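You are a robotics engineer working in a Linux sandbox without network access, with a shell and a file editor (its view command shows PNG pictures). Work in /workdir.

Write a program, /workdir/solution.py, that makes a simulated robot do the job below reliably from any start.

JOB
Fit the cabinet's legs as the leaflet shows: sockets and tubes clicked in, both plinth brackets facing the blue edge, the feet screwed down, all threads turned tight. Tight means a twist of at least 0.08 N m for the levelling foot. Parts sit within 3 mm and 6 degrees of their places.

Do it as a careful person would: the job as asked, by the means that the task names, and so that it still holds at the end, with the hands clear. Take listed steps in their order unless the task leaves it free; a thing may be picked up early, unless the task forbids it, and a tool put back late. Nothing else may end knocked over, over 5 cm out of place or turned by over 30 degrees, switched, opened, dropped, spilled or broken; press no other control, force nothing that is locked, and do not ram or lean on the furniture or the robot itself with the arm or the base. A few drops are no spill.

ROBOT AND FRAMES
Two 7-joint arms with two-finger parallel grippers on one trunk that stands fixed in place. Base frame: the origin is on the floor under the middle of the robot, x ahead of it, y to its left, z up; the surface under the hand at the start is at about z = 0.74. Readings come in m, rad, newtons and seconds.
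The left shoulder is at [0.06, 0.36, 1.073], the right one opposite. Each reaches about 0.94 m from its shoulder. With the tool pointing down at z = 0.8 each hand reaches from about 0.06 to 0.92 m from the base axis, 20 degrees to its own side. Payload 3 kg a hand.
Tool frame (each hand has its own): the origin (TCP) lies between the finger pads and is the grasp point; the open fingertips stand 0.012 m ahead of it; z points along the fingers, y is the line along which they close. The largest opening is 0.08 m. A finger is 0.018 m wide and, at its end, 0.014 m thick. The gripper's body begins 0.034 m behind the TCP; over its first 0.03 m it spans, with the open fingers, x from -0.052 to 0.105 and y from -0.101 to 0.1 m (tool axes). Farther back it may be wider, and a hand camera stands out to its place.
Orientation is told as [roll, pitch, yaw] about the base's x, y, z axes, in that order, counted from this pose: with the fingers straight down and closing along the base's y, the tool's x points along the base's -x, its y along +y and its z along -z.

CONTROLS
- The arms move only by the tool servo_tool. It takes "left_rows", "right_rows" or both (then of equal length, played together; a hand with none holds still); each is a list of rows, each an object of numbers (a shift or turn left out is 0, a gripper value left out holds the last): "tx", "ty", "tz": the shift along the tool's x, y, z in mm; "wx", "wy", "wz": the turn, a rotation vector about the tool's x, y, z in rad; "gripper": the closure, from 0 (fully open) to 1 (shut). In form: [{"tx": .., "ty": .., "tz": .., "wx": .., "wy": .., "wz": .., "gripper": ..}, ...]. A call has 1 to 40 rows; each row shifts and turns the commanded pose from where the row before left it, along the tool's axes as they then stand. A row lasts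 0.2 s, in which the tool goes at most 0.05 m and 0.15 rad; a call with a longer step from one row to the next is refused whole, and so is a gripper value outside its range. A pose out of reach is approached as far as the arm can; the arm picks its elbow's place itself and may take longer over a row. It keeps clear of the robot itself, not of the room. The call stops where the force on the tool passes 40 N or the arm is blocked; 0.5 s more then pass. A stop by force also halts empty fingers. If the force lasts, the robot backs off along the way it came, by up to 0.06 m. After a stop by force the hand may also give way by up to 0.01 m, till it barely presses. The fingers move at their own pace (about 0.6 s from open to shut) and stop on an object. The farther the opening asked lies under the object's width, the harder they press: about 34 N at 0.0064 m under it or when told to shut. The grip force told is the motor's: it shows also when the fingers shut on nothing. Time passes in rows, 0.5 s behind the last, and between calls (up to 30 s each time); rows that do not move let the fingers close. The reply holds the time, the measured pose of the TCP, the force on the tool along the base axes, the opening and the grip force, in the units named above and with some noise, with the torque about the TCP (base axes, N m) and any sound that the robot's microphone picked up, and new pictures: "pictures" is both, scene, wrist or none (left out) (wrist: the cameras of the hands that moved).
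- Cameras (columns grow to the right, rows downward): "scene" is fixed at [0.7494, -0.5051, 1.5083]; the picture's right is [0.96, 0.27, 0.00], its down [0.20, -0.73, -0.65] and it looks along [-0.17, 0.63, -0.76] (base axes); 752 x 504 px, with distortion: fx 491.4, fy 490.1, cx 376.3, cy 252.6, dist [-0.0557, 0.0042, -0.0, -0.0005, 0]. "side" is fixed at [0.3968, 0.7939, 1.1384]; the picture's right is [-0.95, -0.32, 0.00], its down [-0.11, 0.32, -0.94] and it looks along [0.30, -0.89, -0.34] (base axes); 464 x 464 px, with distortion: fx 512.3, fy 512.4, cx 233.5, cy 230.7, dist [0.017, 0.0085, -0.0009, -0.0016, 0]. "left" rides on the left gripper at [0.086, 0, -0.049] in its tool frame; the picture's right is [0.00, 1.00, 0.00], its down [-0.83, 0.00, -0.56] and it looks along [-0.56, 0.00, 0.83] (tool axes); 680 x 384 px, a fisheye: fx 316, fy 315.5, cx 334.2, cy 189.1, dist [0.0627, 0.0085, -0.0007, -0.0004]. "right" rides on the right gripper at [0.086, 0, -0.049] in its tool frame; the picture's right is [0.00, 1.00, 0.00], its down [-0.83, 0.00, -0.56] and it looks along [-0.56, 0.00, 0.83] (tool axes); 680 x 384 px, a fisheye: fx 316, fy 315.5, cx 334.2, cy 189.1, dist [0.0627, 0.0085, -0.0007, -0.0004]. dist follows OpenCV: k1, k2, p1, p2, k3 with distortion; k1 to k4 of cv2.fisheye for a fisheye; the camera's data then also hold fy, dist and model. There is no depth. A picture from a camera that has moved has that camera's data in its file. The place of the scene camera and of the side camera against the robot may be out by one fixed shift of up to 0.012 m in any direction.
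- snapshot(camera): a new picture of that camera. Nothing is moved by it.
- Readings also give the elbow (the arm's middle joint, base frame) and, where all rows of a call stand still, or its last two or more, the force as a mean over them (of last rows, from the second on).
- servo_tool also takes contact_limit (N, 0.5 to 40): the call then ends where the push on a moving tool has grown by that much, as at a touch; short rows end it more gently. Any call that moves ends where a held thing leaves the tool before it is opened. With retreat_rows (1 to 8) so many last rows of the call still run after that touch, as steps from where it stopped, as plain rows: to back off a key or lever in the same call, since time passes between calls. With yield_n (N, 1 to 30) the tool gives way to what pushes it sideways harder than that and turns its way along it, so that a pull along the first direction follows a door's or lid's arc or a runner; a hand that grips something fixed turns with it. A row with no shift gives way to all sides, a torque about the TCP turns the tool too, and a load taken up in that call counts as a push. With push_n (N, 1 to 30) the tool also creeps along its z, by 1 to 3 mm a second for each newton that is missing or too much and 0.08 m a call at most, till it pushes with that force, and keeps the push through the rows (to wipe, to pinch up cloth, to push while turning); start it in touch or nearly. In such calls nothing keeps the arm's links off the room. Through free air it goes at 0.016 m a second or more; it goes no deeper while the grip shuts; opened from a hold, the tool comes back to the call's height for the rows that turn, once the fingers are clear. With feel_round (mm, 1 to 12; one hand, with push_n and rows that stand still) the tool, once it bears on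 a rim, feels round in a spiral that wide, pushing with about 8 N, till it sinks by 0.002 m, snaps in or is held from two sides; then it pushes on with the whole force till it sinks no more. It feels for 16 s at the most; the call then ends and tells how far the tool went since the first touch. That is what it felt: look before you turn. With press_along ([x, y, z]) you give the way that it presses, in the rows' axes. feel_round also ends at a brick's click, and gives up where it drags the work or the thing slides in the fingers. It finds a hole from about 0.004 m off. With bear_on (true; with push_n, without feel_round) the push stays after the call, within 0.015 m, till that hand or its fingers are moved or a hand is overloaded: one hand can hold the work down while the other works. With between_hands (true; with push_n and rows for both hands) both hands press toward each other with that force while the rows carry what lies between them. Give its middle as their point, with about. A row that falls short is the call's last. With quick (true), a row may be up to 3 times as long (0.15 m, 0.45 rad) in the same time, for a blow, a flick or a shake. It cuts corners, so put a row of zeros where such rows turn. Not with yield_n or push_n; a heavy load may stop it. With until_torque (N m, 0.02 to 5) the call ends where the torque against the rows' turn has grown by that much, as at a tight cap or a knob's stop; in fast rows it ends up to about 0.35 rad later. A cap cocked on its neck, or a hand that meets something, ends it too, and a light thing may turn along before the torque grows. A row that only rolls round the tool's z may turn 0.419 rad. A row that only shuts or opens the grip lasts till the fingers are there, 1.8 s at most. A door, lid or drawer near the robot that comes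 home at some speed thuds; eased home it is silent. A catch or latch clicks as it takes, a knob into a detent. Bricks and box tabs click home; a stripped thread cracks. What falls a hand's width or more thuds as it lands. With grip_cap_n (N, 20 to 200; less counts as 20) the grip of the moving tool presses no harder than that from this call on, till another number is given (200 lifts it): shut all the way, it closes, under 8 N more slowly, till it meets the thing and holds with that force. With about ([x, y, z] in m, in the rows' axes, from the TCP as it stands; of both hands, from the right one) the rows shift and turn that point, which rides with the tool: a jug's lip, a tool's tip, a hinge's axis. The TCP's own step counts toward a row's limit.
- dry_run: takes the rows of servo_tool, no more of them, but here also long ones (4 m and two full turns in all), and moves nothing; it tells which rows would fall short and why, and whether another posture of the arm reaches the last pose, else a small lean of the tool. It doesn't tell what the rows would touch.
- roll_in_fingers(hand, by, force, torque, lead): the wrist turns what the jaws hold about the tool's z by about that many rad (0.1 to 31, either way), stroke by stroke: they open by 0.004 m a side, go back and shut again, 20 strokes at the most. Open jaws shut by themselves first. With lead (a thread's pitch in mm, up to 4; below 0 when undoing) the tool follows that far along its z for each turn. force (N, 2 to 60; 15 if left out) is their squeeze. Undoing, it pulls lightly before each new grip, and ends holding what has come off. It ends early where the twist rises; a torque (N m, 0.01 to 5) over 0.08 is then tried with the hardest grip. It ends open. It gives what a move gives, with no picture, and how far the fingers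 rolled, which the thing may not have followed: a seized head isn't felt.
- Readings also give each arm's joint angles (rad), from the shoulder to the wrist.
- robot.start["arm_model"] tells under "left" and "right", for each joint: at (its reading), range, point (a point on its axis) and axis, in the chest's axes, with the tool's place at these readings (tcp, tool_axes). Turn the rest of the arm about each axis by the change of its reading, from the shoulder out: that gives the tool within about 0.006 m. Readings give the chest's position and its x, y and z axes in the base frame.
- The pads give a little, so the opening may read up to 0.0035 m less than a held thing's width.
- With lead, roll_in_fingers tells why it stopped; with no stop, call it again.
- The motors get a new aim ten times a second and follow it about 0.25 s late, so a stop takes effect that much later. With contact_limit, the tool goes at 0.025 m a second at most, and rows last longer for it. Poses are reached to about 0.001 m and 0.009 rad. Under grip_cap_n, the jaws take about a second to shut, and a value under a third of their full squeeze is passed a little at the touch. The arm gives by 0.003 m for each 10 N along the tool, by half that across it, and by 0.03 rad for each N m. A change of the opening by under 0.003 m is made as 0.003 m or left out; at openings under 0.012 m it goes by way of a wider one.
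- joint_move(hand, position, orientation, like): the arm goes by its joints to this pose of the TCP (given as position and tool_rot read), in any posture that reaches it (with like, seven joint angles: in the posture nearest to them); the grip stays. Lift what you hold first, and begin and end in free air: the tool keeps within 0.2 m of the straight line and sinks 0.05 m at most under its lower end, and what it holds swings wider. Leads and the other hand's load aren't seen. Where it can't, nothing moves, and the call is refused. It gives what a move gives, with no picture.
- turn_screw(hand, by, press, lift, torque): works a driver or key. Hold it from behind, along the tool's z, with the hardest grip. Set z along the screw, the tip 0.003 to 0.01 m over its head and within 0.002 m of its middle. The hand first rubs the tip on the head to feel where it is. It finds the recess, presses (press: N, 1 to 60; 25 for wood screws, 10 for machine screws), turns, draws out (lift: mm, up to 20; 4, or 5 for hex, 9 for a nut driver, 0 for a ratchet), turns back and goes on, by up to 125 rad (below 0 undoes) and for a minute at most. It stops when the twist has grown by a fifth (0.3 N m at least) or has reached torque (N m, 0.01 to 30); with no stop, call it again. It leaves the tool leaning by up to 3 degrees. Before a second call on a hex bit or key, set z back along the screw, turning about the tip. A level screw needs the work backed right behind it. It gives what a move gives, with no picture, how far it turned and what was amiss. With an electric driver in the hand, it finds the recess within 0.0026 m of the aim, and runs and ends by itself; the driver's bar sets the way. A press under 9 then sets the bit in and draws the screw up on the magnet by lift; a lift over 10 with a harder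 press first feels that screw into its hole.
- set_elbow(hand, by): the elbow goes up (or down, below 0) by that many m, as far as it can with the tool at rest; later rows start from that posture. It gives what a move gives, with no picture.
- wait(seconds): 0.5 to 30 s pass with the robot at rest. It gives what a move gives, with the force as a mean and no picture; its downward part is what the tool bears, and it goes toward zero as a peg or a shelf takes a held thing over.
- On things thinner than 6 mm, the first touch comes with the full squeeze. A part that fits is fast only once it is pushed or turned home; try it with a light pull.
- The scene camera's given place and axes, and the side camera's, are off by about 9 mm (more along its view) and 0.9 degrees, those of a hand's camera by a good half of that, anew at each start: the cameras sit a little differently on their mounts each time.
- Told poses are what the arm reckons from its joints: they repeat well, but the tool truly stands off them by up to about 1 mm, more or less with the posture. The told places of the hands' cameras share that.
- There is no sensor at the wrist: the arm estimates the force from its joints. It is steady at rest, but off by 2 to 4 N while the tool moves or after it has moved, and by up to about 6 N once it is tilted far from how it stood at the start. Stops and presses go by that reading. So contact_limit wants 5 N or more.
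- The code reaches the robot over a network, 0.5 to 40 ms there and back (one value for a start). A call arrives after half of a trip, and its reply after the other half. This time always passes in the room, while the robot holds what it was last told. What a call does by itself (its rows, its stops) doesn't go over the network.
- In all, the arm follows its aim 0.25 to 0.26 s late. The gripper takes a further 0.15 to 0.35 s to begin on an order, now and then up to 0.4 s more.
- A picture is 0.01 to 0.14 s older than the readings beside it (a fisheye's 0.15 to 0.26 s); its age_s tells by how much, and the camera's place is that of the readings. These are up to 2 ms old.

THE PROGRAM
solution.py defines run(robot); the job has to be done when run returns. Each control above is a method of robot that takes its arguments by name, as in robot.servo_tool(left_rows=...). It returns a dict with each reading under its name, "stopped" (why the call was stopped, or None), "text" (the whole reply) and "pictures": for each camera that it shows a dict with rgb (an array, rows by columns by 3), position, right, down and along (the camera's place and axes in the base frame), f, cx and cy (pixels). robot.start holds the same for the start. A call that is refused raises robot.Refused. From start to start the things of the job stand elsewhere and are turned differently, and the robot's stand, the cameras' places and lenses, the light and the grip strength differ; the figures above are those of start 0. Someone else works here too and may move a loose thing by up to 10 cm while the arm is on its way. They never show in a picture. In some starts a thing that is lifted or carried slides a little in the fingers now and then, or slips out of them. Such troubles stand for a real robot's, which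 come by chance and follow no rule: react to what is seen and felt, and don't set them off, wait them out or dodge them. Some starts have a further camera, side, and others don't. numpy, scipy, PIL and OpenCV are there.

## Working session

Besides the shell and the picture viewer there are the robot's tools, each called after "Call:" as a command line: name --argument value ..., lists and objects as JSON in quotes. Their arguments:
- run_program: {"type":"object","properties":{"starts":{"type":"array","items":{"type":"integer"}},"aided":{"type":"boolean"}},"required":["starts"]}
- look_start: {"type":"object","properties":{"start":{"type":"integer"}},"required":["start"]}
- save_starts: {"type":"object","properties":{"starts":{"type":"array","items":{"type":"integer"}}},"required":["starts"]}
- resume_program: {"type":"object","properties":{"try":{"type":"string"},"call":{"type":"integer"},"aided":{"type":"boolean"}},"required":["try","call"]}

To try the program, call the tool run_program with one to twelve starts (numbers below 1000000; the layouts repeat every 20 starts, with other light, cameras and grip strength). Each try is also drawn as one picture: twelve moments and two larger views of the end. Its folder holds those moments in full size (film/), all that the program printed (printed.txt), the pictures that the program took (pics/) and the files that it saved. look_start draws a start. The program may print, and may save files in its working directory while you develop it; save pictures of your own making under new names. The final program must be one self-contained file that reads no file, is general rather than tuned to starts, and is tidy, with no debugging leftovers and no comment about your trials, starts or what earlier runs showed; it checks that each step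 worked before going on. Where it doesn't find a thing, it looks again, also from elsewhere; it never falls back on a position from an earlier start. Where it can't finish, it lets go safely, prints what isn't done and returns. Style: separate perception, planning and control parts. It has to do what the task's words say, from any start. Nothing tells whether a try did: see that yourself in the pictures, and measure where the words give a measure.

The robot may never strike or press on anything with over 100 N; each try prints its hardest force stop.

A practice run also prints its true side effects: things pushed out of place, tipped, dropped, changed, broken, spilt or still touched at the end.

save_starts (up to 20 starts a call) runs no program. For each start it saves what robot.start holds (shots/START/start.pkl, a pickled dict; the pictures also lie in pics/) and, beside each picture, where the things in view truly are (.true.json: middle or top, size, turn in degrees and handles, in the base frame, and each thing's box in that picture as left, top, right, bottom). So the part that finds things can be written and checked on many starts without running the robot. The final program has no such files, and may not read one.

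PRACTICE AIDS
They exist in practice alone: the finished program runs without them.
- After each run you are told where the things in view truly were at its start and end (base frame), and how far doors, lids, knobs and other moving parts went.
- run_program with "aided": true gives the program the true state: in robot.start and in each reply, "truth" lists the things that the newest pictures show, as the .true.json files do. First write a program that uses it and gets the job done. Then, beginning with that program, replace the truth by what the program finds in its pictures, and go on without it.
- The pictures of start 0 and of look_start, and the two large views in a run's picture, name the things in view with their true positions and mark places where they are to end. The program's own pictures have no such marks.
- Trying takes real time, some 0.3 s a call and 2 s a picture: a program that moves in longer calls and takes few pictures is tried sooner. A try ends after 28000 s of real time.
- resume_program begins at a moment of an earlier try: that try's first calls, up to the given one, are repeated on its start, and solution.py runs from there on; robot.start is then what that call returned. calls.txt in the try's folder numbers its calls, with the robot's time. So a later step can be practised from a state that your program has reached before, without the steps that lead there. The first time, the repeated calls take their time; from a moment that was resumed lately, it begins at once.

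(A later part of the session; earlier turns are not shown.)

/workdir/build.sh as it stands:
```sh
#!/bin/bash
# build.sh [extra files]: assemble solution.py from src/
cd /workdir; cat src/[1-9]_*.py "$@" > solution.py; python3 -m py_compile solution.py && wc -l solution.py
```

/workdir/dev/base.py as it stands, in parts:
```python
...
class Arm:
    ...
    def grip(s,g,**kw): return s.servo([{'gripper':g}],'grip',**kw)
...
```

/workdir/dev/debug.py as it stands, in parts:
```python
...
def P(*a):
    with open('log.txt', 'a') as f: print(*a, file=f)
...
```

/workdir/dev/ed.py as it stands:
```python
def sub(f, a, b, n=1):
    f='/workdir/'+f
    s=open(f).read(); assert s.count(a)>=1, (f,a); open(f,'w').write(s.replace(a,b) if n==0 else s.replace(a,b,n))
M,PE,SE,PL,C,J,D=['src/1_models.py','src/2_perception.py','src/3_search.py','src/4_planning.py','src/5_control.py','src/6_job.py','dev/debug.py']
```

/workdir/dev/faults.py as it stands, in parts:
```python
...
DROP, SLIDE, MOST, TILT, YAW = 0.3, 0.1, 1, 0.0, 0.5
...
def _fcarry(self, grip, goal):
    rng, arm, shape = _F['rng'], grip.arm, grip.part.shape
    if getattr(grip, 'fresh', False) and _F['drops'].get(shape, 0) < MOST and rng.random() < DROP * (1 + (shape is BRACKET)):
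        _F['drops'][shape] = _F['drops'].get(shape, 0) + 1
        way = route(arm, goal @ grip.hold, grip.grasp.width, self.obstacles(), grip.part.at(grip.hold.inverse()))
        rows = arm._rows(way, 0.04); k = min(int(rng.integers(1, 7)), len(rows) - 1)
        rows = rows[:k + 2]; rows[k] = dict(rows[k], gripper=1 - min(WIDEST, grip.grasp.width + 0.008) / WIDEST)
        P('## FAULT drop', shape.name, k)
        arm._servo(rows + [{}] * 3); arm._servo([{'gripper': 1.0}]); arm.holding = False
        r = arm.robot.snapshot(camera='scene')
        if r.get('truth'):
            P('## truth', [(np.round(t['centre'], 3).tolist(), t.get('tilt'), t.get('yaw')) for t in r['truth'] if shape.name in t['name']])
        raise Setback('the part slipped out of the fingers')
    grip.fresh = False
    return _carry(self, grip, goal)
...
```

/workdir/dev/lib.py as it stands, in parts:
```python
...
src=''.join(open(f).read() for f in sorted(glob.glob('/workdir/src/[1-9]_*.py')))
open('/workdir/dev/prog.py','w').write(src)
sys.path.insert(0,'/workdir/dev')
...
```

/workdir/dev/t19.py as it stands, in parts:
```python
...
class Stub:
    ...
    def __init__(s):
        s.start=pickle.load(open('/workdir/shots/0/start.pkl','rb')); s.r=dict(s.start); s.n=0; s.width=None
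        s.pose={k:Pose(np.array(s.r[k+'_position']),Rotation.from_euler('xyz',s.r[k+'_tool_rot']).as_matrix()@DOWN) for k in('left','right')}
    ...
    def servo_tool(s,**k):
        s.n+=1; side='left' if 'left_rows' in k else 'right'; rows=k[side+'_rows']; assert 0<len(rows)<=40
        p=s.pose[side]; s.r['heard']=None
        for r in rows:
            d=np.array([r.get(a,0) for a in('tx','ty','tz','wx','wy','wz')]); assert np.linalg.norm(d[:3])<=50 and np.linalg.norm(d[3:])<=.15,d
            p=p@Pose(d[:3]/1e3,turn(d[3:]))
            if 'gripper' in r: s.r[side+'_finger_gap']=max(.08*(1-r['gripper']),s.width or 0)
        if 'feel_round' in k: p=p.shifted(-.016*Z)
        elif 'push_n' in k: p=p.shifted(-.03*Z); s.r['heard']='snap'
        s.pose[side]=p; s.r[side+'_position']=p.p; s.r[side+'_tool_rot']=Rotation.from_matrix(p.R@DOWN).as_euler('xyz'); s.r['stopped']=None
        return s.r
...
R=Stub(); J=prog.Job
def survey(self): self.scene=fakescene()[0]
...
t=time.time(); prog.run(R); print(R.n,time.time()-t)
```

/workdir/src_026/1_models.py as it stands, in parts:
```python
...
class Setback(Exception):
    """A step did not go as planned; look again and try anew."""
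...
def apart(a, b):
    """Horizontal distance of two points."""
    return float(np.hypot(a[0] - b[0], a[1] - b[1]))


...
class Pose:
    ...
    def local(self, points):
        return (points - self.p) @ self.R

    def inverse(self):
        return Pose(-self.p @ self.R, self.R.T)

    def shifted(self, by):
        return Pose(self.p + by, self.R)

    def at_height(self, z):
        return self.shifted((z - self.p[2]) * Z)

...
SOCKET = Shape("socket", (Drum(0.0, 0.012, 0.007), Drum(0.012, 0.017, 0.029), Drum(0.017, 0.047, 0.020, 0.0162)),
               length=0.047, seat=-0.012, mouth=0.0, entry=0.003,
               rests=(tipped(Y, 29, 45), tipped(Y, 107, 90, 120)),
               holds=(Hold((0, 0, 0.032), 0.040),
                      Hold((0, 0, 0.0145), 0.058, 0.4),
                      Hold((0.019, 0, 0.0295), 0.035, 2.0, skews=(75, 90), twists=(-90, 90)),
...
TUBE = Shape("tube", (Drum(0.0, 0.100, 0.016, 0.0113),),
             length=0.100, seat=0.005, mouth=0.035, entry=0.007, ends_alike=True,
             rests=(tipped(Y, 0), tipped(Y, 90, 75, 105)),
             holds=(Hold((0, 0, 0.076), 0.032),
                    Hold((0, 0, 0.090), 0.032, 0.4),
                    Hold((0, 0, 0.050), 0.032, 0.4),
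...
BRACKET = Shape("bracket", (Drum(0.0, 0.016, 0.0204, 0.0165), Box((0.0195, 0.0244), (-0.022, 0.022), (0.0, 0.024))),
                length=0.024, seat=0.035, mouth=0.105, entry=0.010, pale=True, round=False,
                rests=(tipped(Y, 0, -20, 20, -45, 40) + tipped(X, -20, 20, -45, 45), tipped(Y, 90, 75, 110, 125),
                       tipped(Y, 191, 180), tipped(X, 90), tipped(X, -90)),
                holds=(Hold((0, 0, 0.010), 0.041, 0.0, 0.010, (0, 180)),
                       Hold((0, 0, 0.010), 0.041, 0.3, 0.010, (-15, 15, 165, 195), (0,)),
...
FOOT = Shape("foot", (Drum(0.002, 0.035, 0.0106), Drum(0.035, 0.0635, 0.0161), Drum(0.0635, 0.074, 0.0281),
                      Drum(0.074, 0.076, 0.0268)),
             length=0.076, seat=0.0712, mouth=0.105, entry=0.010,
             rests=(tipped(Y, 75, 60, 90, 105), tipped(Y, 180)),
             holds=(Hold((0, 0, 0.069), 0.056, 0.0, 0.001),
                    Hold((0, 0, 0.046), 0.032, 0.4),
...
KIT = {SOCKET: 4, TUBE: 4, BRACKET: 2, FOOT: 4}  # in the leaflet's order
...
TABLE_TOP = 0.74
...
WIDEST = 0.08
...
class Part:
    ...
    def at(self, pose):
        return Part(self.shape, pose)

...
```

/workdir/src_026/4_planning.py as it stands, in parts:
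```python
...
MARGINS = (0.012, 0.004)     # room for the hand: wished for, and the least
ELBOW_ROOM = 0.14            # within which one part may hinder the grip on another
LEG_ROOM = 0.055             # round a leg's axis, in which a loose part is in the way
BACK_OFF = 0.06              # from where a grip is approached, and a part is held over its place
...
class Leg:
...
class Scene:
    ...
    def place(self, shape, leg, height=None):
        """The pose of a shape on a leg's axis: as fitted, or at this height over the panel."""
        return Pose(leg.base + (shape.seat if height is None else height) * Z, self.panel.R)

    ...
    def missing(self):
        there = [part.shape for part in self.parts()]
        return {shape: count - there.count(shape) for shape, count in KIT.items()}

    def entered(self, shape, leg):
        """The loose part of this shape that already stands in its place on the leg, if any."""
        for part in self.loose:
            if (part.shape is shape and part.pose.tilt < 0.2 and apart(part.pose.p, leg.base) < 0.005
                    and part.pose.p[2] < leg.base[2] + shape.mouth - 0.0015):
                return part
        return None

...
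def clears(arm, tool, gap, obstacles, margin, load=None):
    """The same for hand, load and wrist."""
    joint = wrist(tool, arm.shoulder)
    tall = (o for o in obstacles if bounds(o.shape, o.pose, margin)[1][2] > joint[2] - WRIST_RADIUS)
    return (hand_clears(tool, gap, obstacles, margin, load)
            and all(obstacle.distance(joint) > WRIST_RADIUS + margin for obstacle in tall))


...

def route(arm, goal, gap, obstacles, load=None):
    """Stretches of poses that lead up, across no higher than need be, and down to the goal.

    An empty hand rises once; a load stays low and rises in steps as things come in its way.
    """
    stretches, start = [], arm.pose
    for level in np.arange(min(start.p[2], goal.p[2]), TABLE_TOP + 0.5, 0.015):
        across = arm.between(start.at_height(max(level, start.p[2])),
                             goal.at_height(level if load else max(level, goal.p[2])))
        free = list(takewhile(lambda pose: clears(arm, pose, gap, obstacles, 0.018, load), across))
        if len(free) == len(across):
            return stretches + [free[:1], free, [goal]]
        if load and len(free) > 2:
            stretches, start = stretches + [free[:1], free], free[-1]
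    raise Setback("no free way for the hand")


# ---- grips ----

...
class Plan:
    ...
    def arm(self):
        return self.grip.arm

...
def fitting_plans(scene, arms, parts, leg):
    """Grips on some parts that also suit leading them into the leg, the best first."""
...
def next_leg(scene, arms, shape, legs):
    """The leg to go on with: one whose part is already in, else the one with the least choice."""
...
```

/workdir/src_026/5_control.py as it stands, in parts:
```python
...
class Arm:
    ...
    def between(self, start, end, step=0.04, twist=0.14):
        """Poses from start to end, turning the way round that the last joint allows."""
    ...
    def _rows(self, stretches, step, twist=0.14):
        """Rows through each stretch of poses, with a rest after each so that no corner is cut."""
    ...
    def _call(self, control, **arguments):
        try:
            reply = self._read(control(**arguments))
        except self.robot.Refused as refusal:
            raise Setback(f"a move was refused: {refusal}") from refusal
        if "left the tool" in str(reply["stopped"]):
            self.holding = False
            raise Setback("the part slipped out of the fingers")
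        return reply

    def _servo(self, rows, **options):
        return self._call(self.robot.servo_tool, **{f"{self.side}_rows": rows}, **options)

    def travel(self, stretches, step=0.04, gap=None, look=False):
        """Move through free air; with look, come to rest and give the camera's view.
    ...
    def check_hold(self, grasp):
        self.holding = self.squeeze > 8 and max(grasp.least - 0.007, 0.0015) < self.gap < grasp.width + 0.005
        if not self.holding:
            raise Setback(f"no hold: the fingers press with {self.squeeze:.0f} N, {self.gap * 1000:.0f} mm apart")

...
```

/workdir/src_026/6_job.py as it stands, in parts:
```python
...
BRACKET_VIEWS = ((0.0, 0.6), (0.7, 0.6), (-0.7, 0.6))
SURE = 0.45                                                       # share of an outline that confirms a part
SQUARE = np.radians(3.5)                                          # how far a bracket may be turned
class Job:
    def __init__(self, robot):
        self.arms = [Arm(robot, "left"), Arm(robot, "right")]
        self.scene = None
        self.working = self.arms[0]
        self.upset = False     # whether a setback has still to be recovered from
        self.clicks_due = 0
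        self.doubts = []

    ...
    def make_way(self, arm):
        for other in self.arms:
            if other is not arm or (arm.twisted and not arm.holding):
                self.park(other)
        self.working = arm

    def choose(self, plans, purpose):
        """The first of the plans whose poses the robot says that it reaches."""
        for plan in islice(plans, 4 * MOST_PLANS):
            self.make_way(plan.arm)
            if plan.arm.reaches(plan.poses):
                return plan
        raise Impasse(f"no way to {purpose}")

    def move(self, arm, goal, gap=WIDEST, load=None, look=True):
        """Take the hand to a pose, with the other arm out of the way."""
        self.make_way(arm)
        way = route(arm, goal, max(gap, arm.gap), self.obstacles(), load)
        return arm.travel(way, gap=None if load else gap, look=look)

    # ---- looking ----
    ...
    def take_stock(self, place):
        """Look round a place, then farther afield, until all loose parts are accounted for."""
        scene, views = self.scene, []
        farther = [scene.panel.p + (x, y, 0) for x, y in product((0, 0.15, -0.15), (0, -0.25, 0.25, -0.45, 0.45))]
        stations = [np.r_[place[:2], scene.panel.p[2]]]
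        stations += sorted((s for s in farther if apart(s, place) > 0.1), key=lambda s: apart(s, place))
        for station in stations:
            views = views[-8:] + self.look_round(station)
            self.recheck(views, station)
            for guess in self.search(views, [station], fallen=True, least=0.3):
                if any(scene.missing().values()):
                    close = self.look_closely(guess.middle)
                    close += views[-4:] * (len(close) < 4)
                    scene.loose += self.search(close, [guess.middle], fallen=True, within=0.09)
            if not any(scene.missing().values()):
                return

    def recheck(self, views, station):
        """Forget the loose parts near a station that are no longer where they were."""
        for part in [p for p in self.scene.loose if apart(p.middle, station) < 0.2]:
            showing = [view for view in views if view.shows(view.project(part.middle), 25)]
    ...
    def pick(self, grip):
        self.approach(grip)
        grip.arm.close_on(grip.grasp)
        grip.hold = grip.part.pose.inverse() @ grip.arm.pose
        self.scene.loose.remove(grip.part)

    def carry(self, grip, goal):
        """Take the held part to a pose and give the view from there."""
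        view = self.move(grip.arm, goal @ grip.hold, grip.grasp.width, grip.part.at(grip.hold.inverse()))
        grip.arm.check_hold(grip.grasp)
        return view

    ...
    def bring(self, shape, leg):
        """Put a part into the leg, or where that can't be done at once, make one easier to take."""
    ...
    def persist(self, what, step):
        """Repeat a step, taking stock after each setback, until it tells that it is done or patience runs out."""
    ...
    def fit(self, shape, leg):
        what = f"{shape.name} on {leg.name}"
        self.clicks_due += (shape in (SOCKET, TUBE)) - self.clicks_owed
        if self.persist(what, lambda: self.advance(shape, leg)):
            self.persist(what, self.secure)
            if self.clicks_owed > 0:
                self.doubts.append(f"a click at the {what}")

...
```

```bash
cd /workdir; grep -B5 -A3 "close_on.*held thing left" runs/027_start127/log.txt | cut -c1-250; for s in 125 126 127 129 130 131; do echo "--- $s"; grep -E "^>>|^## FAULT (drop|yaw)|plan SET|plan nudge" runs/027_start$s/log.txt | cut -c1-64 | tr '\n' '|' | sed 's/## FAULT //g; s/the part slipped out of the fingers/slip/g; s/  plan //g' | tr -s ' '; echo; done; grep -h "passed its limit" runs/027*/log.txt | awk '{print $3}' | sort | uniq -c
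```

```text
1333.3 r move<approach          p=[ 540.8 -254.8  886.6] r=[-0.2 -0.2 15. ] F=[-1.4  0.8  1.7] g=69.9/0 q=[ 0.1 -0.   0.6 -0. ]   PIC
     sight_part foot d=[-0.2  0.3  0. ] rot=[-0. -0.  0.] sup=0.89 true-fit [ 1.7 -0.2 -0. ] tilt 0 yaw -90.0
1334.3 r settle_at<approach     p=[ 540.  -254.8  871.2] r=[ 0.3  0.  15.1] F=[-1.8  1.4 -0.6] g=69.9/0 q=[ 0.1 -0.   0.5 -0. ]   
1336.9 r creep<approach         p=[ 539.7 -254.5  827.3] r=[-0.2 -0.1 15.1] F=[-1.3 -1.2  0.8] g=69.9/0 q=[ 0.1 -0.   0.4 -0. ]   
1337.9 r close_on<pick          p=[ 539.8 -254.6  827.6] r=[-0.2 -0.1 15.1] F=[-2.1  1.1  2. ] g=55.1/51 q=[ 0.1 -0.   0.4 -0. ]  stopped in row 1 (right hand): the force on the tool passed its limit at 40 N (the readings are from after the 
1339.0 r close_on<pick          p=[ 539.8 -254.4  828.3] r=[-0.2 -0.1 15.1] F=[-2.5  1.   2.3] g=54.7/50 q=[ 0.1 -0.   0.4 -0. ]  stopped in row 1 (right hand): the held thing left the tool; the commanded pose is now the measured one 
>> foot on leg 1: the part slipped out of the fingers
1340.1 r set_gap<release        p=[ 539.8 -254.4  828.4] r=[-0.2 -0.1 15.1] F=[-2.4  1.   2. ] g=69.5/0 q=[ 0.1 -0.   0.4 -0. ]   
1342.5 r creep<release          p=[ 539.6 -254.5  867.8] r=[-0.2 -0.1 15.1] F=[-1.  -0.6  0.5] g=69.5/0 q=[ 0.1 -0.   0.5 -0. ]   
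--- 125
drop socket 2|>> socket on leg 4: slip|yaw 21|nudge turn the bracket [ 6.3 14.3 0. ] 1.4s right gap 0.|nudge turn the bracket [4. 5.7 0. ] 1.4s right gap 0.0 l|yaw 9|nudge turn the bracket [ 5. 8.4 -0. ] 3.2s right gap 0.|drop foot 4|>> foot on leg 3: slip|SET take a foot 4.6s right [ 697.2 -171.8 783.6] tilt 88|>> foot on leg 3: slip|SET take a foot 7.1s left [ 687. -188.5 776.8] tilt 74 |>> foot on leg 3: no hold: the fingers press with 36 N, 0 mm apa|>> All four legs are fitted.|
--- 126
drop socket 2|>> socket on leg 1: slip|drop bracket 4|>> bracket on leg 1: slip|yaw 21|nudge turn the bracket [ 6.4 14.6 -0. ] 4.6s right gap 0.|yaw 10|nudge turn the bracket [ 5.3 9.2 -0. ] 4.1s right gap 0.|drop foot 4|>> foot on leg 4: slip|SET take a foot 5.9s right [ 621.2 -128.1 797.4] tilt 81|nudge turn the bracket [4. 5.6 0. ] 5.7s left gap 0.0 le|>> All four legs are fitted.|
--- 127
drop socket 5|>> socket on leg 1: slip|drop tube 2|>> tube on leg 4: slip|SET take a bracket 14.8s right [ 787.9 -207.8 761.5] til|SET take a bracket 4.5s left [540.5 322.8 796.3] tilt 90 |>> bracket on leg 1: the bracket is not where it was|yaw 22|nudge turn the bracket [ 6.3 16.7 0. ] 3.6s right gap 0.|drop foot 4|>> foot on leg 4: slip|SET take a foot 8.1s left [ 550.5 -134.8 796.7] tilt 74 |>> foot on leg 1: slip|>> All four legs are fitted.|
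--- 129
drop socket 4|>> socket on leg 2: slip|drop bracket 6|>> bracket on leg 1: slip|yaw -23|nudge turn the bracket [ 6.5 -16. 0. ] 1.9s left gap |SET take a bracket 2.9s left [ 631. -164.9 796.9] tilt |>> bracket on leg 2: the foot is not where it was|SET take a bracket 4.1s left [ 630.8 -164.6 797.1] tilt |>> bracket on leg 2: no hold: the fingers press with 34 N, 0 mm |>> bracket on leg 2: no hold: the fingers press with 30 N, 0 mm |SET take a bracket 4.1s right [ 686.8 -149.8 770.8] tilt|yaw 24|nudge turn the bracket [ 6.4 14.9 0. ] 2.8s right gap 0.|nudge turn the bracket [ 4.3 -6.5 0. ] 2.3s left gap 0.0|drop foot 1|>> foot on leg 3: slip|>> All four legs are fitted.|
--- 130
drop bracket 3|>> bracket on leg 1: slip|yaw 17|nudge turn the bracket [ 6. 12.5 0. ] 1.3s right gap 0.|nudge turn the bracket [4. 5.8 0. ] 3.4s right gap 0.0 l|yaw -6|nudge turn the bracket [ 4.1 -6. -0. ] 1.4s left gap 0.0|drop foot 5|>> foot on leg 4: slip|SET take a foot 5.3s right [ 550. -131.6 795.5] tilt 74|>> All four legs are fitted.|
--- 131
drop socket 5|>> socket on leg 1: slip|yaw -33|nudge turn the bracket [ 4.1 -17.4 -0. ] 2.8s right gap|nudge turn the bracket [ 4. -5.8 0. ] 5.5s left gap 0.0|>> bracket on leg 2: the bracket is not where it was|SET take a bracket 4.4s left [792.8 240.3 769.4] tilt 0 l|drop bracket 6|>> bracket on leg 2: slip|nudge turn the bracket [ 3.9 -5.4 -0. ] 2.1s left gap 0.0|drop foot 3|>> foot on leg 3: slip|>> All four legs are fitted.|
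      1 close_on<pick
      7 push<click_in
```

```bash
cd /workdir; cat > /tmp/e3.py <<'EOF'
import sys,re; sys.path.insert(0,'/workdir/dev')
from ed import *
s=open('/workdir/'+PL).read(); a=s.index('def route(arm'); b=s.index('# ---- grips ----')
s=s[:a]+'''def levels(start, goal):
    return np.arange(min(start.p[2], goal.p[2]), TABLE_TOP + 0.5, 0.015)


def route(arm, goal, gap, obstacles):
    """Stretches of poses that lead the empty hand up, across no higher than need be, and down to the goal."""
    for level in levels(arm.pose, goal):
        across = arm.between(*(pose.at_height(max(level, pose.p[2])) for pose in (arm.pose, goal)))
        if all(clears(arm, pose, gap, obstacles, WAY_MARGIN) for pose in across):
            return [across[:1], across, [goal]]
    raise Setback("no free way for the hand")


def bowed(arm, start, end, panel):
    """Poses from start to end that swerve toward the middle line of the board, where the arm reaches that."""
    most = MOST_BOW * apart(start.p, end.p)
    bow = np.clip(-panel.local((start.p + end.p) / 2)[0], -most, most) * panel.R[:, 0]
    straight = arm.between(start, end, 0.033)
    bent = [pose.shifted(np.sin(s) * bow) for pose, s in zip(straight, np.linspace(0, np.pi, len(straight)))]
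    return bent if all(map(arm.may_reach, bent)) else straight


def carrying_route(scene, arm, goal, gap, load):
    """The same as a route for a load: it keeps off the table's edge, stays low and rises in steps over things."""
    stretches, start, obstacles = [], arm.pose, scene.obstacles()
    for level in levels(start, goal):
        across = bowed(arm, start.at_height(max(level, start.p[2])), goal.at_height(level), scene.panel)
        free = list(takewhile(lambda pose: clears(arm, pose, gap, obstacles, WAY_MARGIN, load), across))
        if len(free) == len(across):
            return stretches + [free[:1], free, [goal]]
        if len(free) > 2:
            stretches, start = stretches + [free[:1], free], free[-1]
    raise Setback("no free way for the part")


'''+s[b:]
open('/workdir/'+PL,'w').write(s)
sub(PL, '''ELBOW_ROOM = 0.14 ''', '''WAY_MARGIN = 0.018           # room for the hand and its load on their way
MOST_BOW = 0.35              # of a load's way, against its length
ELBOW_ROOM = 0.14 ''')
sub(J, '''    def move(self, arm, goal, gap=WIDEST, load=None, look=True):
        """Take the hand to a pose, with the other arm out of the way."""
        self.make_way(arm)
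        way = route(arm, goal, max(gap, arm.gap), self.obstacles(), load)
        return arm.travel(way, gap=None if load else gap, look=look)
''', '''    def move(self, arm, goal, gap=WIDEST, look=True):
        """Take the empty hand to a pose, with the other arm out of the way."""
        self.make_way(arm)
        return arm.travel(route(arm, goal, max(gap, arm.gap), self.obstacles()), gap=gap, look=look)
''')
sub(J, '''        view = self.move(grip.arm, goal @ grip.hold, grip.grasp.width, grip.part.at(grip.hold.inverse()))
        grip.arm.check_hold(grip.grasp)
''', '''        arm, load = grip.arm, grip.part.at(grip.hold.inverse())
        view = arm.travel(carrying_route(self.scene, arm, goal @ grip.hold, grip.grasp.width, load), look=True)
        arm.check_hold(grip.grasp)
''')
sub(J, '''        scene, views = self.scene, []
        farther = [scene.panel.p + (x, y, 0) for x, y in product((0, 0.15, -0.15), (0, -0.25, 0.25, -0.45, 0.45))]
        stations = [np.r_[place[:2], scene.panel.p[2]]]
        stations += sorted((s for s in farther if apart(s, place) > 0.1), key=lambda s: apart(s, place))
        for station in stations:
''', '''        scene, views = self.scene, []
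        farther = [scene.panel.p + shift + (x, y, 0) for shift in SWEEP_SHIFTS[self.vain_sweeps:][:1]
                   for x, y in product((0, 0.15, -0.15), (0, -0.25, 0.25, -0.45, 0.45))]
        stations = [np.r_[place[:2], scene.panel.p[2]]]
        stations += sorted((s for s in farther if apart(s, place) > 0.1), key=lambda s: apart(s, place))
        for station in stations:
''')
sub(J, '''            if not any(scene.missing().values()):
                return

    def recheck''', '''            if not any(scene.missing().values()):
                self.vain_sweeps = 0
                return
        self.vain_sweeps += 1

    def recheck''')
sub(J, '''        self.clicks_due = 0
''', '''        self.vain_sweeps = 0   # searches of the whole table since all parts were last accounted for
        self.clicks_due = 0
''')
sub(J, '''SURE = 0.45 ''', '''SWEEP_SHIFTS = ((0, 0, 0), (-0.06, 0.11, 0), (0.07, -0.11, 0))    # each search of the table looks from elsewhere
SURE = 0.45 ''')
sub('dev/faults.py', 'route(arm, goal @ grip.hold, grip.grasp.width, self.obstacles(), grip.part.at(grip.hold.inverse()))', 'carrying_route(self.scene, arm, goal @ grip.hold, grip.grasp.width, grip.part.at(grip.hold.inverse()))')
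sub('dev/t19.py', "s.r[side+'_finger_gap']=max(.08*(1-r['gripper']),s.width or 0)", "s.r[side+'_finger_gap']=max(.08*(1-r['gripper']),s.width or 0); s.r[side+'_finger_force']=40*(r['gripper']==1)")
EOF
python3 /tmp/e3.py
cat > dev/droptest.py <<'EOF'


# ---------------- development experiment: where does a dropped foot end? (not part of the final file) ----------------
_CAP = 7000
def _feet(job):
    r = job.working.robot.snapshot(camera='scene')
    return [t for t in r['truth'] if 'foot' in t['name']]
def _assemble(self):
    global MOST_BOW
    self.survey(); scene = self.scene
    rng = np.random.default_rng(int(np.asarray(self.arms[0].first_view.raw).sum()))
    for shape in (SOCKET, TUBE, BRACKET):
        legs = [leg for leg in scene.legs if leg.needs[len(leg.fitted):][:1] == [shape]]
        while legs:
            leg = next_leg(scene, self.arms, shape, legs); legs.remove(leg); self.fit(shape, leg)
    own = min(scene.free(FOOT), key=lambda p: p.pose.p[0] + p.pose.p[1])
    home = Leg('home', np.r_[own.pose.p[:2], scene.panel.p[2] + 0.004 - FOOT.mouth], [FOOT])
    leg1 = min(scene.legs, key=lambda l: l.base[0] + l.base[1]); spare = [l for l in scene.legs if l is not leg1][::-1]
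    free = scene.free
    at_home = lambda: next((p for p in scene.loose if p.shape is FOOT and p.pose.tilt < .2 and apart(p.pose.p, home.base) < .005), None)
    scene.free = lambda shape: [p for p in free(shape) if p is not at_home()]
    def to_leg(leg):
        if scene.entered(FOOT, leg): return True
        self.bring(FOOT, leg); return False
    for leg in spare: self.persist('spare', lambda: to_leg(leg))
    def to_home():
        p = at_home()
        if p:
            p.pose = Pose(np.r_[p.pose.p[:2], own_z]); return True
        if not scene.free(FOOT):
            if not spare: raise SystemExit
            spare.pop().needs.remove(FOOT)
        self.bring(FOOT, home); return False
    own_z = own.pose.p[2]
    def drop(bow, share):
        global MOST_BOW
        if not to_home(): return False
        plan = self.choose(fitting_plans(scene, self.arms, [at_home()], leg1), 'test'); grip = plan.grip; arm = grip.arm
        self.pick(grip); MOST_BOW = bow; p0 = arm.pose.p
        way = carrying_route(scene, arm, Pose(leg1.base + (FOOT.mouth + BACK_OFF) * Z, plan.goal.R) @ grip.hold, grip.grasp.width, grip.part.at(grip.hold.inverse()))
        rows = arm._rows(way, 0.04); MOST_BOW = 0.35
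        run_ = np.cumsum([np.hypot(r.get('tx', 0), r.get('ty', 0)) for r in rows]) / 1000
        k = int(np.argmax(run_ > share)) - 1
        rows = rows[:k + 4]; rows[k] = dict(rows[k], gripper=1 - (grip.grasp.width + 0.008) / WIDEST)
        arm._servo(rows + [{}] * 12); arm.holding = False
        feet = [t for t in _feet(self) if not (t['centre'][2] > .87)]
        lost = not any(t['centre'][2] > .7 for t in feet)
        P('## DROP', bow, 'row', k, 'run %.0f' % (share * 1e3), 'hand', arm.pose.p * 1e3, 'LOST' if lost else 'kept', [(np.round(t['centre'], 3).tolist(), t.get('tilt')) for t in feet if t['centre'][2] > .7])
        if lost: KIT[FOOT] -= 1
        self.upset = True
        return True
    for n in range(40):
        if n % 2 == 0: share = rng.uniform(0.03, 0.18); first = rng.integers(2)
        if not self.persist('test', lambda: drop(0.35 * ((n + first) % 2), share)): break
Job.assemble = _assemble
EOF
./build.sh; cd dev; timeout 550 python3 t19.py 2>&1 | tail -3 | cut -c1-200
```

```text
1976 solution.py
All four legs are fitted.
225 3.6595520973205566
```

```bash
cd /workdir; ./build.sh dev/debug.py dev/droptest.py
```

```text
2124 solution.py
```

Call:
run_program --starts '[132,133]' --aided true

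```text
start 132: the program ran to its end; ended at 7000 s after 2946 calls; force stops 1, the hardest at 40 N; side effects: legs foot2 on the floor; picture: runs/028_start132/film.png
truly, at the start (base frame, m): plinth bracket middle [0.788, 0.308, 0.77], turned -90.0 degrees; plinth bracket middle [0.788, -0.208, 0.77], turned -90.0 degrees; leg socket middle [0.54, 0.263, 0.783], turned -90.0 degrees; leg socket middle [0.63, 0.263, 0.783], turned -90.0 degrees; leg socket middle [0.54, 0.353, 0.783], turned -90.0 degrees; leg socket middle [0.63, 0.353, 0.783], turned -90.0 degrees; leg tube middle [0.715, 0.263, 0.808], turned -90.0 degrees; leg tube middle [0.715, 0.353, 0.808], turned -90.0 degrees; leg tube middle [0.715, -0.163, 0.808], turned -90.0 degrees; leg tube middle [0.715, -0.253, 0.808], turned -90.0 degrees; levelling foot middle [0.54, -0.163, 0.796], turned -90.0 degrees; levelling foot middle [0.63, -0.163, 0.796], turned -90.0 degrees; levelling foot middle [0.54, -0.253, 0.796], turned -90.0 degrees; levelling foot middle [0.63, -0.253, 0.796], turned -90.0 degrees; cabinet floor panel middle [0.665, 0.05, 0.767], turned -90.0 degrees; cabinet legs board middle [0.66, 0.05, 0.76], turned -90.0 degrees
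truly, at the end (base frame, m): plinth bracket middle [0.548, -0.043, 0.856], turned -112.0 degrees; plinth bracket middle [0.548, -0.043, 0.834], turned -109.0 degrees; leg socket middle [0.729, -0.045, 0.798], turned -91.0 degrees; leg socket middle [0.549, -0.043, 0.799], turned -150.0 degrees; leg socket middle [0.552, 0.157, 0.803], turned -89.0 degrees; leg socket middle [0.732, 0.155, 0.803], turned -106.0 degrees; leg tube middle [0.732, 0.154, 0.846], turned -91.0 degrees; leg tube middle [0.552, 0.156, 0.847], turned -90.0 degrees; leg tube middle [0.729, -0.046, 0.842], turned -89.0 degrees; leg tube middle [0.549, -0.044, 0.842], turned -89.0 degrees; levelling foot middle [0.732, 0.152, 0.912], turned -74.0 degrees; levelling foot middle [0.729, -0.048, 0.908], turned -77.0 degrees; levelling foot middle [0.23, -0.488, 0.02], turned 101.0 degrees; levelling foot middle [0.552, 0.155, 0.912], turned -96.0 degrees; cabinet floor panel middle [0.64, 0.056, 0.78], turned -91.0 degrees; cabinet legs board middle [0.744, -0.082, 0.76], turned -88.0 degrees
cap

start 133: the program ran to its end; ended at 2195 s after 1000 calls; force stops 0; side effects: none; picture: runs/028_start133/film.png
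truly, at the start (base frame, m): plinth bracket middle [0.788, 0.308, 0.77], turned -90.0 degrees; plinth bracket middle [0.788, -0.208, 0.77], turned -90.0 degrees; leg socket middle [0.54, 0.263, 0.783], turned -90.0 degrees; leg socket middle [0.63, 0.263, 0.783], turned -90.0 degrees; leg socket middle [0.54, 0.353, 0.783], turned -90.0 degrees; leg socket middle [0.63, 0.353, 0.783], turned -90.0 degrees; leg tube middle [0.715, 0.263, 0.808], turned -90.0 degrees; leg tube middle [0.715, 0.353, 0.808], turned -90.0 degrees; leg tube middle [0.715, -0.163, 0.808], turned -90.0 degrees; leg tube middle [0.715, -0.253, 0.808], turned -90.0 degrees; levelling foot middle [0.54, -0.163, 0.796], turned -90.0 degrees; levelling foot middle [0.63, -0.163, 0.796], turned -90.0 degrees; levelling foot middle [0.54, -0.253, 0.796], turned -90.0 degrees; levelling foot middle [0.63, -0.253, 0.796], turned -90.0 degrees; cabinet floor panel middle [0.665, 0.05, 0.767], turned -90.0 degrees; cabinet legs board middle [0.66, 0.05, 0.76], turned -90.0 degrees
truly, at the end (base frame, m): plinth bracket middle [0.572, 0.15, 0.823], turned -90.0 degrees; plinth bracket middle [0.572, -0.051, 0.823], turned -90.0 degrees; leg socket middle [0.755, -0.051, 0.788], turned -90.0 degrees; leg socket middle [0.575, -0.051, 0.787], turned -150.0 degrees; leg socket middle [0.575, 0.149, 0.788], turned -90.0 degrees; leg socket middle [0.755, 0.149, 0.788], turned -105.0 degrees; leg tube middle [0.755, 0.149, 0.831], turned -95.0 degrees; leg tube middle [0.575, 0.149, 0.831], turned -95.0 degrees; leg tube middle [0.755, -0.051, 0.831], turned -88.0 degrees; leg tube middle [0.575, -0.051, 0.831], turned -87.0 degrees; levelling foot middle [0.755, 0.149, 0.897], turned -76.0 degrees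; levelling foot middle [0.755, -0.051, 0.897], turned -75.0 degrees; levelling foot middle [0.595, 0.116, 0.796], turned -63.0 degrees; levelling foot middle [0.575, 0.149, 0.897], turned -90.0 degrees
6 setbacks; Not done: foot on leg 1, foot on leg 2, foot on leg 3, foot on leg 4
```

```bash
cd /workdir; for s in 132 133; do echo "--- $s"; grep -n -E "^>>|^## |plan (SET|nudge)|== fit" runs/028_start$s/log.txt | cut -c1-170 | head -24; done
```

```text
--- 132
57:== fit socket leg 3 True owed 0 calls 52 t 125.6
82:== fit socket leg 1 True owed 0 calls 72 t 165.1
103:== fit socket leg 2 True owed 0 calls 88 t 196.8
123:== fit socket leg 4 True owed 0 calls 103 t 232.1
145:== fit tube leg 3 True owed 0 calls 120 t 284.7
167:== fit tube leg 4 True owed 0 calls 137 t 335.7
189:== fit tube leg 1 True owed 0 calls 154 t 376.8
213:== fit tube leg 2 True owed 0 calls 173 t 430.4
233:>> bracket on leg 1: the bracket is not seen on leg 1
385:  plan nudge turn the bracket [ 7.   8.1 -0. ] 2.4s left gap 0.0 lean 15 y.along 0.05
396:  plan nudge turn the bracket [ 5.2 -8.9 -0. ] 4.6s right gap 0.0 lean 15 y.along 0.00
408:  plan nudge turn the bracket [ 6.9 -8.2 -0. ] 2.4s right gap 0.0 lean 15 y.along -0.07
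419:  plan nudge turn the bracket [ 5.   8.3 -0. ] 2.1s right gap 0.0 lean 15 y.along -0.01
429:  plan nudge turn the bracket [ 7.  -8.2 -0. ] 2.2s right gap 0.0 lean 15 y.along -0.06
439:  plan nudge turn the bracket [ 5.4  9.6 -0. ] 2.2s right gap 0.0 lean 15 y.along -0.01
450:  plan nudge turn the bracket [ 6.8  8.3 -0. ] 4.2s left gap 0.0 lean 15 y.along 0.08
465:  plan nudge turn the bracket [ 5.2 -8.9 -0. ] 4.5s right gap 0.0 lean 15 y.along 0.00
476:>> bracket on leg 1: the bracket does not lie square
582:  plan nudge turn the bracket [ 6.8  8.3 -0. ] 1.9s left gap 0.0 lean 15 y.along 0.08
593:  plan nudge turn the bracket [  5.6 -10.4  -0. ] 4.0s right gap 0.0 lean 15 y.along 0.00
608:  plan nudge turn the bracket [ 6.9 -8.2 -0. ] 7.8s right gap 0.0 lean 15 y.along -0.06
618:  plan nudge turn the bracket [ 5.3  9.2 -0. ] 1.9s right gap 0.0 lean 15 y.along -0.01
630:  plan nudge turn the bracket [ 4.1  5.8 -0. ] 2.1s right gap 0.0 lean 15 y.along -0.01
641:  plan nudge turn the bracket [7.  8.2 0. ] 3.8s left gap 0.0 lean 15 y.along 0.06
--- 133
57:== fit socket leg 3 True owed 0 calls 51 t 129.5
80:== fit socket leg 1 True owed 0 calls 69 t 173.8
100:== fit socket leg 2 True owed 0 calls 84 t 205.9
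122:== fit socket leg 4 True owed 0 calls 101 t 245.3
143:== fit tube leg 3 True owed 0 calls 117 t 297.4
153:>> tube on leg 4: the part slipped out of the fingers
193:== fit tube leg 4 True owed 0 calls 163 t 395.9
202:>> tube on leg 1: the part slipped out of the fingers
242:== fit tube leg 1 True owed 0 calls 206 t 472.8
266:== fit tube leg 2 True owed 0 calls 225 t 516.8
289:== fit bracket leg 1 True owed 0 calls 244 t 553.9
312:== fit bracket leg 2 True owed 0 calls 263 t 591.5
370:## DROP 0.0 row 5 run 97 hand [ 558.4 -136.   909. ] kept [([0.555, -0.167, 0.818], 0)]
407:## DROP 0.35 row 6 run 97 hand [ 620.3 -107.   872.7] kept [([0.614, -0.186, 0.818], 0)]
445:## DROP 0.35 row 8 run 171 hand [ 621.1 -107.5  903.3] kept [([0.63, -0.141, 0.818], 0)]
484:## DROP 0.0 row 12 run 171 hand [575.7 -49.  977.4] kept [([0.559, -0.14, 0.797], 68)]
523:## DROP 0.35 row 6 run 91 hand [ 620.6 -107.2  873.5] kept [([0.598, -0.203, 0.818], 0)]
563:## DROP 0.0 row 5 run 91 hand [ 559.2 -136.1  907.3] kept [([0.545, -0.133, 0.797], 79)]
580:  plan SET take a foot 7.5s left [ 543.9 -132.7  797.4] tilt 79 lean 15 skew 75 w 32 -> [527.1 330.3 781.7] tilt 75 lean 0
588:>> test: the part slipped out of the fingers
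606:  plan SET take a foot 8.1s left [ 626.1 -145.   797.3] tilt 91 lean 16 skew 75 w 21 -> [527.1 330.3 781.7] tilt 75 lean 0
653:## DROP 0.0 row 4 run 61 hand [ 560.2 -137.1  873.7] kept [([0.549, -0.198, 0.818], 0)]
691:## DROP 0.35 row 4 run 61 hand [ 624.4 -165.8  873.2] kept [([0.574, -0.225, 0.818], 0)]
731:## DROP 0.0 row 3 run 51 hand [ 559.4 -136.3  873.3] kept [([0.544, -0.233, 0.818], 0)]
```

View /workdir/runs/028_start132/film.png

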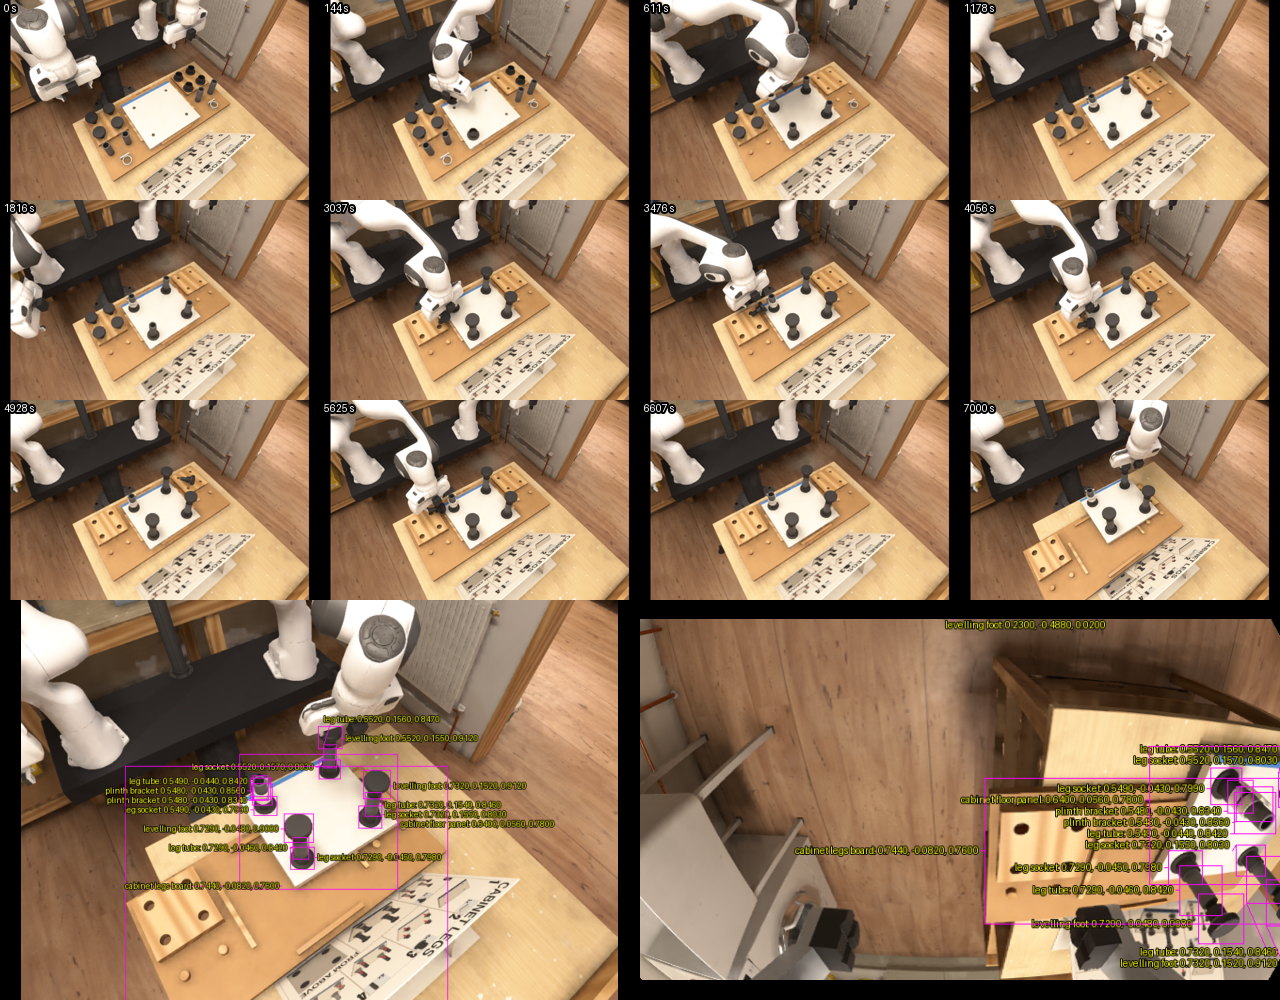

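```bash
cd /workdir; f=runs/028_start132/log.txt; sed -n 214,384p $f | grep -v "move<look_round\|dry \|park<" | cut -c1-190 | head -62
```

```text
  plan FIT take a bracket 2.0s right [ 789.5 -207.6  769.1] tilt 0 lean 0 skew 0 w 41 
 436.7 r move<approach          p=[ 791.  -210.1  836.2] r=[-0.2 -0.1 -0.4] F=[ 1.8 -1.1 -0.5] g=54.8/0 q=[-0.   0.   0.9  0.2]   PIC
     sight_part bracket d=[0.6 0.5 0. ] rot=[ 0.  0. -0.] sup=0.84 true-fit [-2.1 -0.9  0.9] tilt 0 yaw -90.0
 437.9 r settle_at<approach     p=[ 790.3 -209.   819.3] r=[ 0.3 -0.3 -0.9] F=[ 2.7 -0.3  0. ] g=54.8/0 q=[-0.   0.   0.9  0.2]   
 440.4 r creep<approach         p=[ 789.9 -209.3  774.9] r=[-0.2  0.  -0.4] F=[ 2.9 -0.3 -0.8] g=54.8/0 q=[-0.   0.   0.9  0.2]   
 442.0 r close_on<pick          p=[ 789.9 -209.3  775. ] r=[-0.2  0.  -0.4] F=[ 2.9 -0.3 -0.8] g=39.5/41 q=[-0.   0.   0.9  0.2]   
 447.7 r carry<lead_in          p=[574.5 -51.2 959. ] r=[-0.1  0.   0.1] F=[ 1.3 -0.7  0.3] g=39.5/40 q=[ 0.1 -0.   0.9  0.6]   PIC
     sight_hold bracket d=[-6.6  0.1 -9.5] rot=[ 0.  20.7 -0.5] sup=0.91 true-fit [-0.3 -2.1 11.2] tilt 0 yaw -90.0 0.5s
     sight_leg tube d=[ 1.1 -0.5  0. ] rot=[0. 0. 0.] sup=0.76 [575.6 -49.1 780.4]
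 449.8 r settle_at<lead_in      p=[571.2 -50.9 912.4] r=[ -0.2 -20.5   0.9] F=[ 2.4 -1.1  0.1] g=39.5/40 q=[-0.1 -0.5  0.3  1. ]   
 452.0 r creep<lead_in          p=[571.3 -51.5 902.9] r=[ -0.2 -20.5   0.9] F=[2.1 0.2 0. ] g=39.5/40 q=[-0.1 -0.5  0.3  1. ]  stopped in row 8 (right hand): the force on the tool changed by
 455.1 r feel_in<lead_in        p=[570.8 -51.1 889.5] r=[ -0.4 -20.1   1.1] F=[2.3 0.9 0.8] g=39.5/40 q=[-0.1 -0.5  0.3  1. ]  stopped in row 3 (right hand): it sank and bears again, or is h
 456.1 r creep<run_down         p=[570.9 -51.1 889.4] r=[ -0.4 -20.2   1. ] F=[2.2 1.  0.3] g=39.5/40 q=[-0.1 -0.5  0.3  1. ]  stopped in row 2 (right hand): the force on the tool changed by
 457.0 r run_down<lead_in       p=[570.9 -51.1 889.4] r=[ -0.4 -20.2   1. ] F=[2.2 0.8 0.2] g=39.5/40 q=[-0.1 -0.5  0.3  1. ]   PIC
     sight_hold bracket d=[ 1.6 -0.1  4.5] rot=[ 0.1 -7.4  0.3] sup=0.31 true-fit [-5.3 -2.   6.1] tilt 18 yaw -89.0 0.4s
 458.3 r set_gap<let_go         p=[570.9 -51.1 889.5] r=[ -0.4 -20.2   1. ] F=[2.3 1.  0.2] g=55.5/0 q=[-0.1 -0.5  0.3  1. ]   
 459.8 r let_go<lead_in         p=[549.6 -50.6 945.6] r=[ -0.5 -20.2   1. ] F=[ 2.9 -0.5 -0.6] g=55.5/0 q=[-0.1 -0.5  0.4  0.9]   PIC
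     find_on_leg sup 0.43
>> bracket on leg 1: the bracket is not seen on leg 1
 461.7 r set_gap<release        p=[549.7 -50.7 945.4] r=[ -0.5 -20.2   1. ] F=[ 2.9 -0.4 -0.7] g=70.5/0 q=[-0.1 -0.5  0.4  0.9]   
 464.0 r creep<release          p=[535.7 -51.4 983.3] r=[ -0.5 -20.3   1. ] F=[ 2.5 -0.4  0.3] g=70.5/0 q=[-0.1 -0.4  0.5  0.9]   
     recheck foot d=[-1.  -0.3  0.2] rot=[0. 0. 0.] sup=0.90 true-fit [ 1.6 -0.8 -0. ] tilt 0 yaw -90.0
     recheck foot d=[-1.  -0.2  0.2] rot=[0. 0. 0.] sup=0.89 true-fit [ 1.5 -1.6 -0.4] tilt 0 yaw -90.0
     recheck bracket d=[-0.8  0.1 -0.2] rot=[-0.  -0.   3.4] sup=0.35 true-fit [-4.5 -2.2 10.6] tilt 18 yaw -89.0
  find_parts case01 rough 4 {'bracket': 1} [549.8 -48.6 775.4] 9.9s
  find_parts case02 rough 8 {'bracket': 1} [515.   50.9 775.4] 13.2s
     found bracket [570.1 -49.8 888.2] tilt 163 sup 0.54 true-fit [-3.6 -1.1  7.3] tilt 18 yaw -89.0
  find_parts case03  5 {'bracket': 1} [573.6 -49.9 876.7] 7.8s
  find_parts case04 rough 11 {'bracket': 1} [665.   50.9 775.4] 13.3s
     found bracket [570.3 -49.5 888.1] tilt 162 sup 0.49 true-fit [-4.1 -1.6  7.3] tilt 18 yaw -89.0
  find_parts case05  5 {'bracket': 1} [574.1 -49.4 876.7] 8.1s
     recheck foot d=[ 1.  -0.1 -0.8] rot=[0. 0. 0.] sup=0.78 true-fit [ 0.5 -0.7  0.8] tilt 0 yaw -90.0
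     recheck foot d=[ 0.6 -0.7 -0.8] rot=[0. 0. 0.] sup=0.85 true-fit [ 0.9 -0.8  0.3] tilt 0 yaw -90.0
     recheck foot d=[ 0.1 -1.  -0.7] rot=[0. 0. 0.] sup=0.76 true-fit [ 1.1 -0.4  0.9] tilt 0 yaw -90.0
     recheck foot d=[-0.5 -0.9 -0.5] rot=[0. 0. 0.] sup=0.85 true-fit [ 1.4 -0.8  0.5] tilt 0 yaw -90.0
  find_parts case06 rough 11 {'bracket': 1} [ 515.  -199.1  775.4] 14.3s
     found bracket [570.4 -49.5 888.2] tilt 163 sup 0.47 true-fit [-4.  -1.4  7.3] tilt 18 yaw -89.0
  find_parts case07  5 {'bracket': 1} [574.  -49.6 876.7] 7.9s
     recheck foot d=[-0.3  0.3  0.7] rot=[0. 0. 0.] sup=0.81 true-fit [ 0.8 -1.   0.1] tilt 0 yaw -90.0
     recheck foot d=[0.2 0.4 1. ] rot=[0. 0. 0.] sup=0.83 true-fit [ 0.7 -1.3 -0.7] tilt 0 yaw -90.0
     recheck foot d=[-0.2  0.7  0.9] rot=[0. 0. 0.] sup=0.81 true-fit [ 1.3 -1.2 -0. ] tilt 0 yaw -90.0
     recheck foot d=[0.4 0.8 0.8] rot=[0. 0. 0.] sup=0.80 true-fit [ 1.  -1.7 -0.3] tilt 0 yaw -90.0
  find_parts case08 rough 12 {'bracket': 1} [ 665.  -199.1  775.4] 15.3s
     found bracket [575.6 -49.6 873.2] tilt 18 sup 0.69 true-fit [-1.9 -1.5 -0.6] tilt 18 yaw -89.0
  find_parts case09  5 {'bracket': 1} [571.9 -49.5 884.6] 8.1s
  find_parts case10 rough 9 {'bracket': 1} [815.   50.9 775.4] 3.3s
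     recheck foot d=[ 0.1 -0.2  0.2] rot=[0. 0. 0.] sup=0.86 true-fit [ 0.7 -0.8 -0.1] tilt 0 yaw -90.0
     recheck foot d=[0.1 0.  0.3] rot=[0. 0. 0.] sup=0.85 true-fit [ 1.2 -1.2 -0.3] tilt 0 yaw -90.0
  find_parts case11 rough 11 {'bracket': 1} [ 815.  -199.1  775.4] 10.1s
  find_parts case12 rough 11 {'bracket': 1} [515.  300.9 775.4] 7.6s
     recheck foot d=[ 0.5 -0.4 -0.1] rot=[0. 0. 0.] sup=0.88 true-fit [ 0.8 -0.8 -0.2] tilt 0 yaw -90.0
     recheck foot d=[ 0.4 -0.5 -0.2] rot=[0. 0. 0.] sup=0.76 true-fit [ 0.5 -1.1 -0.1] tilt 0 yaw -90.0
  find_parts case13 rough 11 {'bracket': 1} [ 515.  -399.1  775.4] 6.5s
     recheck bracket d=[ 1.  -0.1 -0.6] rot=[0.  0.  0.3] sup=0.87 true-fit [-3.1 -0.8  1.5] tilt 0 yaw -90.0
  find_parts case14 rough 12 {'bracket': 1} [665.  300.9 775.4] 6.6s
     recheck foot d=[-0.2 -0.1  0. ] rot=[0. 0. 0.] sup=0.91 true-fit [ 1.  -0.6 -0.3] tilt 0 yaw -90.0
     recheck foot d=[-0.2 -0.2  0.7] rot=[0. 0. 0.] sup=0.87 true-fit [ 0.7 -0.9 -0.7] tilt 0 yaw -90.0
  find_parts case15 rough 12 {'bracket': 1} [ 665.  -399.1  775.4] 7.0s
     recheck bracket d=[-0.9 -0.1  1.2] rot=[ 0.   0.  -0.2] sup=0.89 true-fit [-2.2 -0.8  0.3] tilt 0 yaw -90.0
  find_parts case16 rough 11 {'bracket': 1} [815.  300.9 775.4] 10.9s
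  find_parts case17 rough 11 {'bracket': 1} [ 815.  -399.1  775.4] 11.3s
  find_parts case18 rough 11 {'bracket': 1} [515.  500.9 775.4] 1.8s
```

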